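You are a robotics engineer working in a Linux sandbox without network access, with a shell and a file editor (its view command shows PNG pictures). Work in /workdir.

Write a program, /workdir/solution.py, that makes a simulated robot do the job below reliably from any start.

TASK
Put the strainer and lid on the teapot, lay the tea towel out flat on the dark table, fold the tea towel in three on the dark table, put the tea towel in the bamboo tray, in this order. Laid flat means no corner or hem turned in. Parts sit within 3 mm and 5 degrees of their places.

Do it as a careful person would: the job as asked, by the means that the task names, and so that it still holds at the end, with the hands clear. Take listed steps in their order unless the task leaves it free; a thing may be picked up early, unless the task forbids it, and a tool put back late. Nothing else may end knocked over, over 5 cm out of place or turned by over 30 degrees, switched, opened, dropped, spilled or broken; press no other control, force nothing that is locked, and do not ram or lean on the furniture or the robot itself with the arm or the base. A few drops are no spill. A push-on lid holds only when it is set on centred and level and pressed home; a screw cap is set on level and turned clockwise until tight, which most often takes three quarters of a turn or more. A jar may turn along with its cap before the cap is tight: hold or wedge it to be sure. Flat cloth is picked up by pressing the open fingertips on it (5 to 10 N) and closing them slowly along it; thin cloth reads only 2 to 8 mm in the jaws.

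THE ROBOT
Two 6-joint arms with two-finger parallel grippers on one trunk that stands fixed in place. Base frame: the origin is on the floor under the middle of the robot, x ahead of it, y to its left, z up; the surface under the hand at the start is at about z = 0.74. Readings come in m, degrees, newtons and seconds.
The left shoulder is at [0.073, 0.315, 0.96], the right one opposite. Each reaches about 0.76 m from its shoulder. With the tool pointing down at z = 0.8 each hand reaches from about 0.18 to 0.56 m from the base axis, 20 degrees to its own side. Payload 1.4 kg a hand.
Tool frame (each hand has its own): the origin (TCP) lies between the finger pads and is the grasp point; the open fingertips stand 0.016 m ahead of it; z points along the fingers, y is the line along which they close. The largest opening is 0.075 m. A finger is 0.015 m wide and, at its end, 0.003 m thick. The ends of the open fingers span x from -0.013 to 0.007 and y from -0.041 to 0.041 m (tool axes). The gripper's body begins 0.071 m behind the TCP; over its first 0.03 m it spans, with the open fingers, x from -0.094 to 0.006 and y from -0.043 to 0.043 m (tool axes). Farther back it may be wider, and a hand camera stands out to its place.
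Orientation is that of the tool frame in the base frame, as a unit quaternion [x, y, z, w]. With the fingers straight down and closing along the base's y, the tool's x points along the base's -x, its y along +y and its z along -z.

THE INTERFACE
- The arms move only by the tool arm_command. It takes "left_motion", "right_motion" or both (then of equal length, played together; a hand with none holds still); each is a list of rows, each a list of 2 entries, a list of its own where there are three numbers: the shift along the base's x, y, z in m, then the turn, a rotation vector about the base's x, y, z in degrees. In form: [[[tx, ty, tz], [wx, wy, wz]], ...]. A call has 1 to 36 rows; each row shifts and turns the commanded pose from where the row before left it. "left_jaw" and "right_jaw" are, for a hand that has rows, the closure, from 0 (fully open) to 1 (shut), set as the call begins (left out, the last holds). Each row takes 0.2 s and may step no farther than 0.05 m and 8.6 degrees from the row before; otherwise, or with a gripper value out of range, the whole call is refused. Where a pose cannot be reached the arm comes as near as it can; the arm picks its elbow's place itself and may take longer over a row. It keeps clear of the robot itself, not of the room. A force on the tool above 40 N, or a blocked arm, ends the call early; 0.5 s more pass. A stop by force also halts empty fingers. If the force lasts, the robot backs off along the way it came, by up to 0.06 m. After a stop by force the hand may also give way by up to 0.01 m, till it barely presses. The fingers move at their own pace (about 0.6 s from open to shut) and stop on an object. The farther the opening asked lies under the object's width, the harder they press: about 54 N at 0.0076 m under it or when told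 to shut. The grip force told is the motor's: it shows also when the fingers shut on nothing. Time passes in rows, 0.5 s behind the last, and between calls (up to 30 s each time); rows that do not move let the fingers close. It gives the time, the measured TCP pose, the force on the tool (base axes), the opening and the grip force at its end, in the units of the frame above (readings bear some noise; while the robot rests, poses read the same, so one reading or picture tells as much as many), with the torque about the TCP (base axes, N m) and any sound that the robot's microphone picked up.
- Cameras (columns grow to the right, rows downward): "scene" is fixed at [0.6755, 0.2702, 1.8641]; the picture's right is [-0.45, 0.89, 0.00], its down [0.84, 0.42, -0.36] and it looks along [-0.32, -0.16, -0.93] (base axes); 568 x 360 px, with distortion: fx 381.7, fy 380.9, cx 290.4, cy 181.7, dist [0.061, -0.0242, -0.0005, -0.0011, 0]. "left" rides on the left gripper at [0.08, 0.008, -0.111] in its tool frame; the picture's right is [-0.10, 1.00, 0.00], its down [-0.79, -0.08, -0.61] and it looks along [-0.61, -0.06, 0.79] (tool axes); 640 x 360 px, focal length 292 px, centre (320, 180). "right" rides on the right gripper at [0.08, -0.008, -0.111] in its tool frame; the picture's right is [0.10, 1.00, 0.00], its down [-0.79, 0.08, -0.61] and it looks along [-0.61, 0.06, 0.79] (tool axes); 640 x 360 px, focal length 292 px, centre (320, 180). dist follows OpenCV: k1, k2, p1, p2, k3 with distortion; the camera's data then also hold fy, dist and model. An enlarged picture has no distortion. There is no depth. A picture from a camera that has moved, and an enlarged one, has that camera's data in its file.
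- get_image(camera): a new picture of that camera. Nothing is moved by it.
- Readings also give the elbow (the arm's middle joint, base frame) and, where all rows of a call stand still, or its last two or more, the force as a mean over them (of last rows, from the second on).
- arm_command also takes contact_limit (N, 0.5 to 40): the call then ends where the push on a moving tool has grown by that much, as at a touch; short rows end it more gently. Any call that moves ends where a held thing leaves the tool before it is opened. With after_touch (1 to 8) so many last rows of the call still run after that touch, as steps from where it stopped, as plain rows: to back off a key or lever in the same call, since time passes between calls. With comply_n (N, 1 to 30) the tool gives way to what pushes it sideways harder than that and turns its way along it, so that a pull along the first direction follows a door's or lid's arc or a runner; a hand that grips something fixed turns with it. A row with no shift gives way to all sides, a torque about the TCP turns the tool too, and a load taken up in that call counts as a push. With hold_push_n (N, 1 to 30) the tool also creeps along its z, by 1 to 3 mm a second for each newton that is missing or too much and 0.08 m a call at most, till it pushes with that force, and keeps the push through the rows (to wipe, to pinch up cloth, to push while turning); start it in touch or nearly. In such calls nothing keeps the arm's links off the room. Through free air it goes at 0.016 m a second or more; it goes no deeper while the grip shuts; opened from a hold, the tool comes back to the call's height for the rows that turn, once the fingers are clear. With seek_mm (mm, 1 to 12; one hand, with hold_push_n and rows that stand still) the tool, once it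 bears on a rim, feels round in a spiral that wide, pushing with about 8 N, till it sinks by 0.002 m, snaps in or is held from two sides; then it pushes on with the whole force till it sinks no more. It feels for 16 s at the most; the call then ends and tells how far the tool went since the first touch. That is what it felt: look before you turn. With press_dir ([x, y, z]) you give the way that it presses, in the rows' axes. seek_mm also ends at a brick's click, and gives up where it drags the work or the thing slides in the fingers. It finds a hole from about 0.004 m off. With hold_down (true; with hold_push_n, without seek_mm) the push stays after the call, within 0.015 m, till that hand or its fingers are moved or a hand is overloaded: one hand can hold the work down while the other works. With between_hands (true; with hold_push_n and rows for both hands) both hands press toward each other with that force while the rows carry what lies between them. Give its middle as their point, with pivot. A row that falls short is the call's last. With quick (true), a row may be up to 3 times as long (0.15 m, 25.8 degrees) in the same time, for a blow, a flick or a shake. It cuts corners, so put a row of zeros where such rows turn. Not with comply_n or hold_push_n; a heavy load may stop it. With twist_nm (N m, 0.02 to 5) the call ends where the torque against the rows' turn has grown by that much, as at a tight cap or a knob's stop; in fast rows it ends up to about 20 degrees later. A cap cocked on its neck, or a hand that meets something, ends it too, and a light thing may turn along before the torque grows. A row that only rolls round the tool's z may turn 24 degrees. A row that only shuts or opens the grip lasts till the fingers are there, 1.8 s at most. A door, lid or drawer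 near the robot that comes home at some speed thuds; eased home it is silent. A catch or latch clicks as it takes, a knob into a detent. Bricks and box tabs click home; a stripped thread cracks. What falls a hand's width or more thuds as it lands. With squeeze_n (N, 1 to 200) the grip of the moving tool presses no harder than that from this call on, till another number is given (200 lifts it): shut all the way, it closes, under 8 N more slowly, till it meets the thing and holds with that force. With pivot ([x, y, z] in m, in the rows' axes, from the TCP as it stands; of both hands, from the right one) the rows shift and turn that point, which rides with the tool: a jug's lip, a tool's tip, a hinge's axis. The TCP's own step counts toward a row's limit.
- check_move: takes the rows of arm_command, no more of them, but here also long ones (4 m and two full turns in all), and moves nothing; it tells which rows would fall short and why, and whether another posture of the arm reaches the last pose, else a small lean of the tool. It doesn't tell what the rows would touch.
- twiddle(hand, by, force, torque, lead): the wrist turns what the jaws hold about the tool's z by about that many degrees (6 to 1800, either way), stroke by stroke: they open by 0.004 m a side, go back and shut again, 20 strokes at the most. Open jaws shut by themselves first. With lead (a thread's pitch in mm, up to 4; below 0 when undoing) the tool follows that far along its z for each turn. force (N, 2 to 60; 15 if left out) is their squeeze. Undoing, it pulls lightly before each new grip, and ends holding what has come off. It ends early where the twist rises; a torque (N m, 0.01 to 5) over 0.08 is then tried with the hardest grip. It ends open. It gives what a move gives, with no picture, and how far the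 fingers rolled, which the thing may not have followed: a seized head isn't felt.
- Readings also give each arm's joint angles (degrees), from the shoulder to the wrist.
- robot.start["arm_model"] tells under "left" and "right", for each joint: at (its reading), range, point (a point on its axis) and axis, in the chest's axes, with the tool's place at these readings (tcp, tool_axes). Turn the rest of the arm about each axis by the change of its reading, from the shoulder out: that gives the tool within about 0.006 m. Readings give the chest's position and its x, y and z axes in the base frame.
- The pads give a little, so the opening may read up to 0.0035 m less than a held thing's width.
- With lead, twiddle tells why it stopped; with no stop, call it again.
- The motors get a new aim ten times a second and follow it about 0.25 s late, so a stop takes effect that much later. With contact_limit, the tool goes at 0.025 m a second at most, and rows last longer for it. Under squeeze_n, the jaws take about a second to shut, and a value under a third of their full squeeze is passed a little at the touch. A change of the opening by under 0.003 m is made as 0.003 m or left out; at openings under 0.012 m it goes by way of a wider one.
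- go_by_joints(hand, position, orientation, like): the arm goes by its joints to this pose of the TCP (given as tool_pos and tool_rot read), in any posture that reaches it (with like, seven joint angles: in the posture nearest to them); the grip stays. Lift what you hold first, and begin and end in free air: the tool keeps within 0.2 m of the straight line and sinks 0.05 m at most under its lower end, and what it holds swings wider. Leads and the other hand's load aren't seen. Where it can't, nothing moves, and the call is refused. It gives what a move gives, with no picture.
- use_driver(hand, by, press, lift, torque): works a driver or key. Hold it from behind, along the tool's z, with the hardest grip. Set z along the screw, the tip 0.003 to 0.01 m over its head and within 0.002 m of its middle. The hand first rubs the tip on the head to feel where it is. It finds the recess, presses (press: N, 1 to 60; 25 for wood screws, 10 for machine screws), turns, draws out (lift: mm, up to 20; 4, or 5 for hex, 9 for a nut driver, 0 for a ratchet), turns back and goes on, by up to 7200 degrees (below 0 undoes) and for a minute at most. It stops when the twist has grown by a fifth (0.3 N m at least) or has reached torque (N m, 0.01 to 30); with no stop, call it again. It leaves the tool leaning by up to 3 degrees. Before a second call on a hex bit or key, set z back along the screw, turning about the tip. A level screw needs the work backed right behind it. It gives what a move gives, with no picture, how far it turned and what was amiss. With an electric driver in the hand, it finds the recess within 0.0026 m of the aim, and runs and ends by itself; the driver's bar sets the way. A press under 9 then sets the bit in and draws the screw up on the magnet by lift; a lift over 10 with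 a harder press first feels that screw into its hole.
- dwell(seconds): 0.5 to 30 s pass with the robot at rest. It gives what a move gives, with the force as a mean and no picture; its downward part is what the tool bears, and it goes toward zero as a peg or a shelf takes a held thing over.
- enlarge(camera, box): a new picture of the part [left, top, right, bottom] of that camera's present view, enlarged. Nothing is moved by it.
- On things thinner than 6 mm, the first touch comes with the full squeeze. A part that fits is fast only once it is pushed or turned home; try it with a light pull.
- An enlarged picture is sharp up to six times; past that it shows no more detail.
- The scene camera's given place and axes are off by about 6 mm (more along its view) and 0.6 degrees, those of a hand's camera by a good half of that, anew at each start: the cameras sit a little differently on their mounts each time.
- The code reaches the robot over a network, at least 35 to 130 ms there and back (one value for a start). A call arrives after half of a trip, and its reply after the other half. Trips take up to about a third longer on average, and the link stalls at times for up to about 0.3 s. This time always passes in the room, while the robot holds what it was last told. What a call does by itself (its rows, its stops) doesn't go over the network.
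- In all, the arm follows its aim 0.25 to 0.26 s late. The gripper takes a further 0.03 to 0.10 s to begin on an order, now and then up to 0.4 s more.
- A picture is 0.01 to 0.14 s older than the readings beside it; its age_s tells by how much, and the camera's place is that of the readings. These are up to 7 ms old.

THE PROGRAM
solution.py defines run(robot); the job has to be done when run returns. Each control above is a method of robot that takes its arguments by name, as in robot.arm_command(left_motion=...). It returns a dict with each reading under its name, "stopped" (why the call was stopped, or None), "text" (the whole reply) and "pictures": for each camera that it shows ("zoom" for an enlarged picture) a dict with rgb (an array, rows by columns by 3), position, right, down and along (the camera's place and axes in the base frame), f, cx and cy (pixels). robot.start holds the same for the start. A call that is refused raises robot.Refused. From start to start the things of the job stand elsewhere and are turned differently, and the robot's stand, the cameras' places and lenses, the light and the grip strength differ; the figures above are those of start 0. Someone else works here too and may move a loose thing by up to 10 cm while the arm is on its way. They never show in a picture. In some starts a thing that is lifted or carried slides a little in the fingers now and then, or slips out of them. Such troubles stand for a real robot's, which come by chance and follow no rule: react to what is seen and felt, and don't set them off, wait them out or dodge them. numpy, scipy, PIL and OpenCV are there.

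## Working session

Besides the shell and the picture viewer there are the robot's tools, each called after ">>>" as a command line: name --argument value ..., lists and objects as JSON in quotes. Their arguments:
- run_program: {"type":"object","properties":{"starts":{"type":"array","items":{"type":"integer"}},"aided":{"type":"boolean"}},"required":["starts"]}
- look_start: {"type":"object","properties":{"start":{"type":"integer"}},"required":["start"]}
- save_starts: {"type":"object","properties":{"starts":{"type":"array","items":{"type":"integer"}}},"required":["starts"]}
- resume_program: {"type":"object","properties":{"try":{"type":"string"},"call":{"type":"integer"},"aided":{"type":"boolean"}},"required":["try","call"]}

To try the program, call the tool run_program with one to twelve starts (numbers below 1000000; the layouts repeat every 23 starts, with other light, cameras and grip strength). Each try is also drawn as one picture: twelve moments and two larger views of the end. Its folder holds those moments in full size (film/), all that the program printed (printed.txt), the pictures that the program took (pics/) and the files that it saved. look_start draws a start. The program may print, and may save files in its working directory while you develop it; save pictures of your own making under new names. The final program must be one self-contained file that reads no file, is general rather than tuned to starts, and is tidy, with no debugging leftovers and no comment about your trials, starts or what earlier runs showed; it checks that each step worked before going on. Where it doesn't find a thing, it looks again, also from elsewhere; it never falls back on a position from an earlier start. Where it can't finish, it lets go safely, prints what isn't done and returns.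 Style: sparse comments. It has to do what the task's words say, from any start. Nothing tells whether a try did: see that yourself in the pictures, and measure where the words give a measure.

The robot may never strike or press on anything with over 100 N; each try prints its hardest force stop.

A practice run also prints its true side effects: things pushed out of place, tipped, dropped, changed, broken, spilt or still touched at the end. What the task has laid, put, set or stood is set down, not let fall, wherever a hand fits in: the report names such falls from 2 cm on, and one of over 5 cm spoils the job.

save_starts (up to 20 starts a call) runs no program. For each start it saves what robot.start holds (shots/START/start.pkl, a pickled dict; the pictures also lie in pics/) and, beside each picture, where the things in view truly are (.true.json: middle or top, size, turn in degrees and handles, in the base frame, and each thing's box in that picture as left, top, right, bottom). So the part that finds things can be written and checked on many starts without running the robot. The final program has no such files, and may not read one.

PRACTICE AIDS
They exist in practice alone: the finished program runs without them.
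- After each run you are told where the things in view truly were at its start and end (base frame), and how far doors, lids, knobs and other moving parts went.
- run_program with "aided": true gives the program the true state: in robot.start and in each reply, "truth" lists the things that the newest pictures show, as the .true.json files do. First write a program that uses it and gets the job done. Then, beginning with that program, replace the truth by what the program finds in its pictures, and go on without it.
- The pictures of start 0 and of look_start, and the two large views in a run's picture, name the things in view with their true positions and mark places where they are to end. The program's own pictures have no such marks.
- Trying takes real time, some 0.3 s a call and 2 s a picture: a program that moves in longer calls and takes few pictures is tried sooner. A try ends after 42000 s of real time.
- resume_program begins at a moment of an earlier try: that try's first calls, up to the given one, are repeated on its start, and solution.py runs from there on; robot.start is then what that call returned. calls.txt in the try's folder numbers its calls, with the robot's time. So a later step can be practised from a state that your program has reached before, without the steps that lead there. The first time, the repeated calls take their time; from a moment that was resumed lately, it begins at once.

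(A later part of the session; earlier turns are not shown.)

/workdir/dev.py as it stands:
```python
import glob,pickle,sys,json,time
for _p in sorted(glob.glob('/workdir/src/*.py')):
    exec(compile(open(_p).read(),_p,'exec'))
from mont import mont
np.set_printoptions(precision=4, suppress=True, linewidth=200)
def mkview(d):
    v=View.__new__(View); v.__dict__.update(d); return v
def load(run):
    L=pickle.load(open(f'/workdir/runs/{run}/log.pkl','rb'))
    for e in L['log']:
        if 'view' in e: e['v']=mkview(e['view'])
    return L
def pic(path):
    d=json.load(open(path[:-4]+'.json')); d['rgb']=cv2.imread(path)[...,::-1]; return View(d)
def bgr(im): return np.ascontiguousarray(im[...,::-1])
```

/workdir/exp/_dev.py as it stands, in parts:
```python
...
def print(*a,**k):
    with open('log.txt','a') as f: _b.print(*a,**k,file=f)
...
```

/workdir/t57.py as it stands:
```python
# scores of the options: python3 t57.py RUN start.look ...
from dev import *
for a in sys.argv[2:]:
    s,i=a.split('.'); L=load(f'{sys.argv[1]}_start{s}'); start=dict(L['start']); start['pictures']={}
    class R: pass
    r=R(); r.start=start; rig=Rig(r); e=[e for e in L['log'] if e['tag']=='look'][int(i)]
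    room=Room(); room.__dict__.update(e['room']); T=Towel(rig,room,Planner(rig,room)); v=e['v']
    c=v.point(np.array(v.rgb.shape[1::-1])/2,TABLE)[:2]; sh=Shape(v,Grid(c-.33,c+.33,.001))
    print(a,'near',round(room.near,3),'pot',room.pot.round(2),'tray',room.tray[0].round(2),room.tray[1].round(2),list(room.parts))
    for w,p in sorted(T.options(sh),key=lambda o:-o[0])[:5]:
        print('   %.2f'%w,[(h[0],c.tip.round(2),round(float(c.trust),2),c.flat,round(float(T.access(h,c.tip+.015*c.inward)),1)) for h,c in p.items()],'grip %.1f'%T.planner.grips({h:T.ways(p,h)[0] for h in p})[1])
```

View /workdir/tmp/m.png

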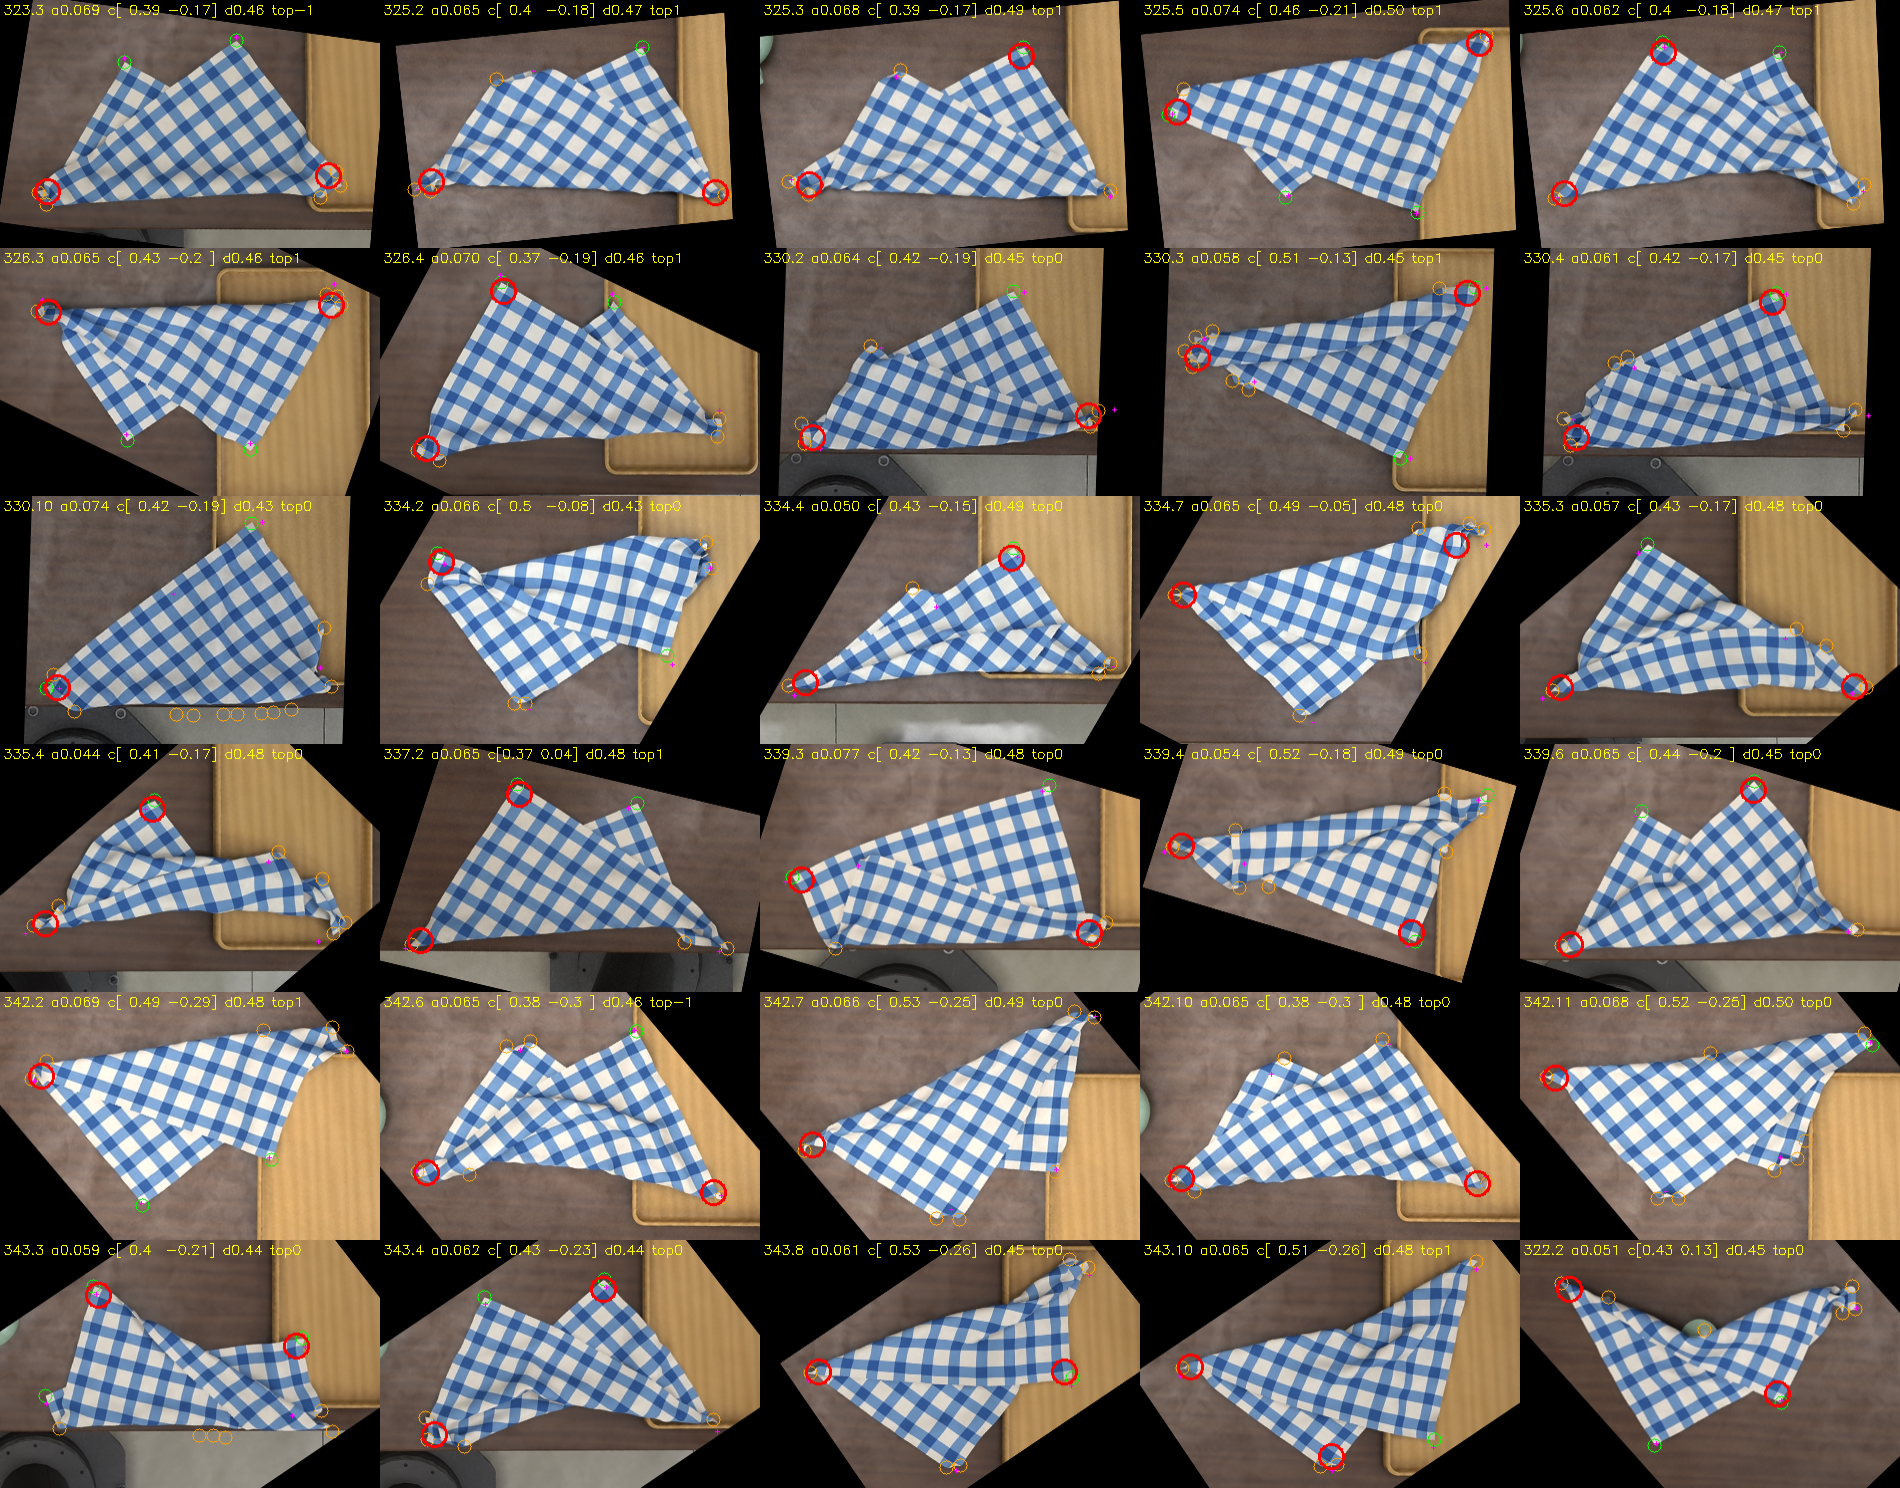

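```bash
cd /workdir; grep -n "find " runs/031_start322/log.txt | sed -n 1,60p | awk -F: '$1>18 && $1<34' | cut -c1-150; python3 - <<'E'
from dev import *
L=load('031_start322')['log']
print([(i,e['tag'],round(e['t'])) for i,e in enumerate(L) if e['tag'] in('LID','poses','STRAINER','FALLEN_LID')])
E
cat src/e_round.py
```

```text
21:      find LID [-14.1  12.1  -2.5] [-1.6 -0.1] 0.36 NONE
[(0, 'LID', 43), (1, 'poses', 48), (2, 'poses', 54), (3, 'poses', 56), (4, 'poses', 70), (5, 'poses', 76), (6, 'poses', 78), (7, 'poses', 98), (8, 'poses', 103), (9, 'poses', 109), (10, 'poses', 114), (11, 'poses', 117), (12, 'poses', 134), (13, 'poses', 138), (14, 'poses', 141)]


Fit = collections.namedtuple("Fit", "share middle axis")


class Round:
    """A round thing, known by its circular edges and the outline of its wall.

    Each edge has a radius and a height in mm, and shows when a face of the first slope is turned to the camera and one
    of the second slope is turned away. The wall has a radius and two heights.
    """

    def __init__(self, *edges, wall=None):
        self.edges, self.wall = np.array(edges) * [0.001, 0.001, 1, 1], wall and np.array(wall) / 1000

    @staticmethod
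    def frame(axis):
        a = unit(np.cross(axis, [0.6, 0.8, 0.01]))
        return np.array([a, np.cross(axis, a)])

    def lowest(self, axis):
        """How far the thing reaches below its middle."""
        return (self.edges[:, 0] * norm(axis[:2]) - self.edges[:, 1] * axis[2]).max()

    def marks(self, eye, axis, count):
        """Points on the edges, the tangents there, and which of them show."""
        out = heading(np.arange(count) * 360 / count) @ self.frame(axis)
        radius, height, *slopes = self.edges.T[..., None, None]
        points = out * radius + axis * height
        front, back = (dot(out * np.sin(s) + axis * np.cos(s), unit(eye - points)) for s in np.radians(slopes))
        marks = points.reshape(-1, 3), np.tile(np.cross(axis, out), (len(points), 1)), ((front > 0.04) & (back < 0)).ravel()
        if self.wall is None or abs(unit(eye) @ axis) > 0.85:
            return marks
        rays = eye - axis * (eye @ axis)
        sine = self.wall[0] / norm(rays)
        points = np.array([self.wall[0] * (side * np.cross(axis, unit(rays)) * np.sqrt(1 - sine ** 2) + unit(rays) * sine) + axis * height
                           for side in (1, -1) for height in np.linspace(*self.wall[1:], count // 4)])
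        return [np.concatenate(pair) for pair in zip(marks, (points, 0 * points + axis, np.ones(len(points), bool)))]

    def cover(self, view, fit):
        """The pixels that the thing hides."""
        points, along, _ = self.marks(view.pos - fit.middle, fit.axis, 90)
        hull = cv2.convexHull(view.pixel(fit.middle + points + 0.001 * np.cross(along, fit.axis)).round().astype(np.int32))
        return cv2.fillConvexPoly(np.zeros(view.rgb.shape[:2], np.uint8), hull, 1) > 0

    def trace(self, view, middle, axis, count=180):
        """The marks that face the camera: offsets from the middle, pixels and normals."""
        points, along, facing = self.marks(view.pos - middle, axis, count)
        px = view.pixel(middle + points[facing])
        return points[facing], px, unit(left_of(view.pixel(middle + points[facing] + 0.001 * along[facing]) - px))

    @staticmethod
    def slopes(view, sigma):
        """The gradients of brightness and colour, as complex numbers, relative to the brightness round about."""
        r, g, b = blur(view.rgb, sigma).transpose(2, 0, 1)
        rises = [np.dot([1j, 1], np.stack(np.gradient(c), -2)) for c in (g, 2 * (r - b), 3 * g - 1.5 * (r + b))]
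        return np.array(rises) * sigma / (blur(g, 8) + 8)

    def search(self, view, guesses, reach, rise, shown):
        """A few poses near the guessed ones where many edges of the picture run along the marks."""
        slopes = self.slopes(view, max(1.2, 0.0005 * view.f[0] / norm(guesses[0][0] - view.pos)))
        edges = np.pad((slopes ** 2).sum(0) / ((abs(slopes) ** 2).sum(0) + 0.04 ** 2) * shown, 1)
        span = np.arange(-reach, reach + 1e-4, 0.001)
        shifts = np.array(list(itertools.product(span, span, np.arange(-rise, rise + 1e-4, 0.001))))
        fits = []
        for middle, axis in guesses:
            points, _, normal = self.trace(view, middle, axis, 48)
            px = np.clip(view.pixel(middle + points + shifts[:, None]) + 1.5, 0, np.array(edges.shape[::-1]) - 1).astype(int)
            score = (edges[px[..., 1], px[..., 0]] @ (normal @ [1, -1j]) ** 2).real / np.sqrt(len(points) + 1)
            for _ in range(max(1, 4 // len(guesses))):
                best = shifts[score.argmax()]
                fits.append(Fit(score.max(), middle + best, axis))
                score[norm(shifts - best) < 0.0025] = -1
        return sorted(fits, key=lambda fit: -fit.share)[:8]

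    def refine(self, view, slopes, shown, start, axis, height, play):
        """Fits the marks to the nearest edges; the share is that of the marks which were met."""
        scale, frame = view.f[0] / norm(start - view.pos), self.frame(axis)
        steps = np.linspace(-2, 2, 41)

        def read(image, px):
            return ndimage.map_coordinates(image, [px[..., 1], px[..., 0]], order=1)

        def gaps(v):
            px = view.pixel(start + v[:3] / 1000 + points @ turn(v[3:] @ frame).T)
            return dot(px - found, normal)[used] / max(scale * 0.0002, 0.5)

        def residual(v):
            gap = gaps(v)
            return np.r_[gap / (1 + gap ** 2) ** 0.35, (start[2] + v[2] / 1000 - height) / 0.003, v[3:] / play]

        v = np.zeros(5)
        for width in [0.0016, 0.0012] * (play > 5) + [0.0008, 0.0006, 0.0004, 0.0003]:
            tilt = turn(v[3:] @ frame)
            points, px, normal = self.trace(view, start + v[:3] / 1000, tilt @ axis)
            points, visible = points @ tilt, read(shown, px) > 0.99
            line = px[:, None] + normal[:, None] * steps[:, None] * max(width * scale, 1)
            rise = norm(np.stack([(read(s, line) * (normal @ [1, -1j])[:, None]).real for s in slopes], -1))
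            peak = np.pad((rise[:, 1:-1] > rise[:, :-2]) & (rise[:, 1:-1] >= rise[:, 2:]), ((0, 0), (1, 1)))
            worth = peak * np.sqrt(rise) * (rise > 0.012) * np.exp(-steps ** 2 / 2)
            found, used = line[np.arange(len(px)), worth.argmax(1)], visible & worth.any(1)
            v = optimize.least_squares(residual, v, max_nfev=15).x
        return Fit(np.exp(-gaps(v) ** 2 / 2).sum() / max(visible.sum(), 55), start + v[:3] / 1000, turn(v[3:] @ frame) @ axis)

    def find(self, view, middle, axis=UP, reach=0.008, play=0.4, hidden=False, least=0.38):
        """The best fit near a guess, whose axis may be off by about play degrees; None if the thing isn't there."""
        shown = np.pad(np.ones(np.array(view.rgb.shape[:2]) - 6), 3) * np.logical_not(hidden)
        slopes = self.slopes(view, 1.2)
        starts = [middle] + [fit.middle for fit in self.search(view, [(middle, axis)], reach, 0.005, shown)]
        fit = max((self.refine(view, slopes, shown, start, axis, middle[2], play) for start in starts), key=lambda f: f.share)
        return fit if fit.share > least else None

    def poses(self, view, guesses, reach, rise=0.0):
        """Fits near any of many guessed poses (middle, axis), the best first."""
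        shown = np.pad(np.ones(np.array(view.rgb.shape[:2]) - 6), 3)
        slopes = self.slopes(view, 1.2)
        fits = [self.refine(view, slopes, shown, middle, axis, middle[2], 6)
                for _, middle, axis in self.search(view, guesses, reach, rise, shown)]
        return sorted(fits, key=lambda fit: -fit.share)


def band(radius, top, bottom):
    """The edges of a short cylinder, seen from any side."""
    return (radius, top, 0, 180), (radius, top, 90, 0), (radius, bottom, 90, 180), (radius, bottom, 90, 0)


SIDE_EDGES = (41.5, -16.2, 38, 51), (48.1, -24.4, 49, 80), (51.7, -45.3, 78, 100)
FLANGE_EDGES = (29, 0, 0, 180), (22.6, 0, 0, 180), (21.4, -1.2, -45, 180), (29, -10, 92, 180)
BELLY = Round(*SIDE_EDGES)
POT = Round(*SIDE_EDGES, (27.5, 0, 0, 180), (26, -1.3, -45, 180))
FLANGE = Round(*FLANGE_EDGES)
STRAINER = Round(*FLANGE_EDGES, (24.2, -57.2, 102, 180))
LID = Round((29, 0, 0, 180), (29, -4, 92, 180))
FALLEN_STRAINER = Round(*band(29, 0, -10), (22.6, 0, 0, 180), (24, -58, 98, 180), (22.5, -60, 180, 0), wall=(24.4, -18, -55))
FALLEN_LID = Round(*band(29, 0, -4), (29, -4, 180, 90))
```

```bash
cd /workdir; for s in 322 323 325 326 328 330 334 335 337 339 342 343; do echo "$s $(grep -m1 '^LOOK' runs/031_start$s/log.txt | cut -d' ' -f3) $(grep -c MISHAP runs/031_start$s/log.txt) $(grep 'check ->' runs/031_start$s/log.txt | sed 's/.*float64(\(0.00[0-9][0-9]\).*/\1/' | tr '\n' ' ') $(grep -h 'TEAPOT\|move_aside ->' runs/031_start$s/log.txt | cut -c1-30| tr '\n' ' ')"; done; for k in 323.2 342.4 343.9 339.5 343.4 342.7; do python3 t57.py 031 $k | sed 's/array//g' | cut -c1-170; done
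```

```text
322 t=205 6 0.0013  TEAPOT FAILED teapot time 
323 t=190 1 0.0005 0.0006  
325 t=133 1 0.0005 0.0010  
326 t=90 2 0.0005 0.0005  
328 t=74 0 0.0005 0.0003  
330 t=69 0 0.0005 0.0006  
334 t=131 9 0.0007 0.0007  
335 t=74 1 0.0007 0.0006  
337 t=75 2 0.0009 0.0007  
339 t=86 2 0.0004 0.0013  
342 t=84 0 0.0009 0.0007  
343 t=67 0 0.0004 0.0005  
323.2 near 0.234 pot [0.63 0.13] tray [ 0.45 -0.46] [ 1. -0.] []
   1.60 [('l', ([ 0.48, -0.02]), 0.8, True, 0.2), ('r', ([ 0.22, -0.14]), 0.8, True, 5.3)] grip 2.2
   0.50 [('l', ([ 0.48, -0.02]), 0.8, True, 0.2), ('r', ([ 0.21, -0.16]), 0.8, False, 8.5)] grip 5.6
   0.50 [('l', ([ 0.66, -0.38]), 0.8, False, 41.3), ('r', ([ 0.4, -0.5]), 0.93, True, 0.0)] grip 909.6
   0.22 [('l', ([ 0.48, -0.02]), 0.8, True, 0.2), ('r', ([ 0.4, -0.5]), 0.93, True, 0.0)] grip 0.6
   0.19 [('l', ([ 0.21, -0.16]), 0.8, False, 8.4), ('r', ([ 0.66, -0.38]), 0.8, False, 2.6)] grip 18.4
342.4 near 0.186 pot [0.39 0.02] tray [ 0.4  -0.52] [ 1.   -0.02] []
   3.00 [('l', ([ 0.59, -0.48]), 0.8, True, 48.7), ('r', ([ 0.31, -0.53]), 1.0, True, 0.0)] grip 1238.7
   1.60 [('l', ([ 0.31, -0.53]), 1.0, True, 33.1), ('r', ([ 0.59, -0.48]), 0.8, True, 1.1)] grip 939.1
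   0.50 [('l', ([ 0.53, -0.08]), 0.99, True, 3.8), ('r', ([ 0.25, -0.14]), 0.8, False, 0.3)] grip 8.7
   0.50 [('l', ([ 0.53, -0.08]), 0.99, True, 3.8), ('r', ([ 0.27, -0.13]), 0.8, False, 0.0)] grip 8.2
   0.50 [('l', ([ 0.25, -0.14]), 0.8, False, 0.5), ('r', ([ 0.53, -0.08]), 0.99, True, 0.1)] grip 136.7
343.9 near 0.302 pot [0.48 0.1 ] tray [ 0.52 -0.45] [ 1. -0.] []
   0.50 [('l', ([ 0.31, -0.4 ]), 0.8, True, 14.6), ('r', ([ 0.59, -0.39]), 0.8, False, 0.2)] grip 492.9
   0.50 [('l', ([0.3, 0. ]), 1.0, True, 1.7), ('r', ([0.56, 0.01]), 0.8, False, 1.3)] grip 3.5
   0.50 [('l', ([ 0.59, -0.39]), 0.8, False, 31.8), ('r', ([ 0.31, -0.4 ]), 0.8, True, 0.4)] grip 668.8
   0.50 [('l', ([0.56, 0.01]), 0.8, False, 3.1), ('r', ([0.3, 0. ]), 1.0, True, 1.7)] grip 32.6
   0.32 [('l', ([0.3, 0. ]), 1.0, True, 1.7), ('r', ([ 0.59, -0.01]), 0.8, False, 1.4)] grip 5.6
339.5 near 0.298 pot [0.55 0.21] tray [ 0.52 -0.46] [ 1.   -0.03] []
   3.00 [('l', ([ 0.73, -0.36]), 0.95, True, 47.9), ('r', ([ 0.46, -0.46]), 1.0, True, 0.1)] grip 1123.5
   0.24 [('l', ([ 0.53, -0.  ]), 0.8, False, 0.7), ('r', ([ 0.46, -0.46]), 1.0, True, 0.1)] grip 1.0
   0.23 [('l', ([ 0.31, -0.09]), 0.8, True, 0.1), ('r', ([ 0.73, -0.36]), 0.95, True, 6.9)] grip 35.3
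   0.08 [('l', ([ 0.31, -0.09]), 0.8, True, 0.1), ('r', ([ 0.46, -0.46]), 1.0, True, 0.1)] grip 0.2
   0.08 [('l', ([ 0.53, -0.  ]), 0.8, False, 0.7), ('r', ([ 0.73, -0.36]), 0.95, True, 6.9)] grip 36.1
343.4 near 0.302 pot [0.48 0.1 ] tray [ 0.52 -0.45] [ 1.   -0.01] []
   0.34 [('l', ([ 0.54, -0.1 ]), 1.0, True, 2.8), ('r', ([ 0.35, -0.45]), 0.45, False, 0.4)] grip 17.3
   0.26 [('l', ([ 0.32, -0.01]), 0.34, False, 0.0), ('r', ([ 0.56, -0.28]), 1.0, True, 0.1)] grip 0.1
   0.08 [('l', ([ 0.35, -0.01]), 0.1, False, 0.1), ('r', ([ 0.56, -0.28]), 1.0, True, 0.1)] grip 0.1
   0.08 [('l', ([ 0.31, -0.07]), 0.1, False, 0.1), ('r', ([ 0.56, -0.28]), 1.0, True, 0.1)] grip 0.1
   0.05 [('l', ([ 0.35, -0.45]), 0.45, False, 21.7)] grip 330.6
342.7 near 0.188 pot [0.39 0.02] tray [ 0.4  -0.52] [ 1.   -0.02] []
   0.22 [('l', ([ 0.47, -0.03]), 0.8, False, 3.3), ('r', ([ 0.68, -0.47]), 0.8, False, 4.0)] grip 14.0
   0.19 [('l', ([ 0.47, -0.03]), 0.8, False, 3.3), ('r', ([ 0.68, -0.44]), 0.8, False, 3.5)] grip 11.2
   0.06 [('l', ([ 0.47, -0.03]), 0.8, False, 3.3), ('r', ([ 0.37, -0.27]), 0.1, False, 0.0)] grip 10.7
   0.06 [('l', ([ 0.47, -0.03]), 0.8, False, 3.3)] grip 10.5
   0.06 [('r', ([ 0.47, -0.03]), 0.8, False, 1.6)] grip 0.2
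```

```bash
cd /workdir; wc -l src/*.py; ls exp; ls
```

```text
   202 src/a_base.py
   194 src/b_see.py
   190 src/c_rig.py
   223 src/d_room.py
   135 src/e_round.py
   141 src/e_shape.py
   324 src/f_teapot.py
   499 src/f_towel.py
    31 src/z_run.py
  1939 total
_dev.py
_res.py
e1.py
e10.py
e11.py
e12.py
e13.py
e14.py
e15.py
e16.py
e17.py
e18.py
e19.py
e2.py
e20.py
e3.py
e4.py
e5.py
e6.py
e7.py
e8.py
e9.py
build.py
dev.py
ed.py
exp
lg.sh
mont.py
pics
runs
sheet.py
shots
solution.py
src
start0
t1.py
t10.py
t11.py
t12.py
t13.py
t14.py
t15.py
t16.py
t17.py
t18.py
t19.py
t2.py
t20.py
t21.py
t22.py
t23.py
t24.py
t25.py
t26.py
t27.py
t28.py
t29.py
t3.py
t30.py
t31.py
t32.py
t33.py
t34.py
t35.py
t36.py
t37.py
t38.py
t39.py
t4.py
t40.py
t41.py
t42.py
t43.py
t44.py
t45.py
t46.py
t47.py
t48.py
t49.py
t5.py
t50.py
t51.py
t52.py
t53.py
t54.py
t55.py
t56.py
t57.py
t58.py
t59.py
t6.py
t60.py
t61.py
t62.py
t63.py
t64.py
t65.py
t66.py
t67.py
t68.py
t69.py
t7.py
t70.py
t71.py
t72.py
t73.py
t74.py
t75.py
t76.py
t77.py
t8.py
t9.py
t_ik.py
tags.py
tmp
```

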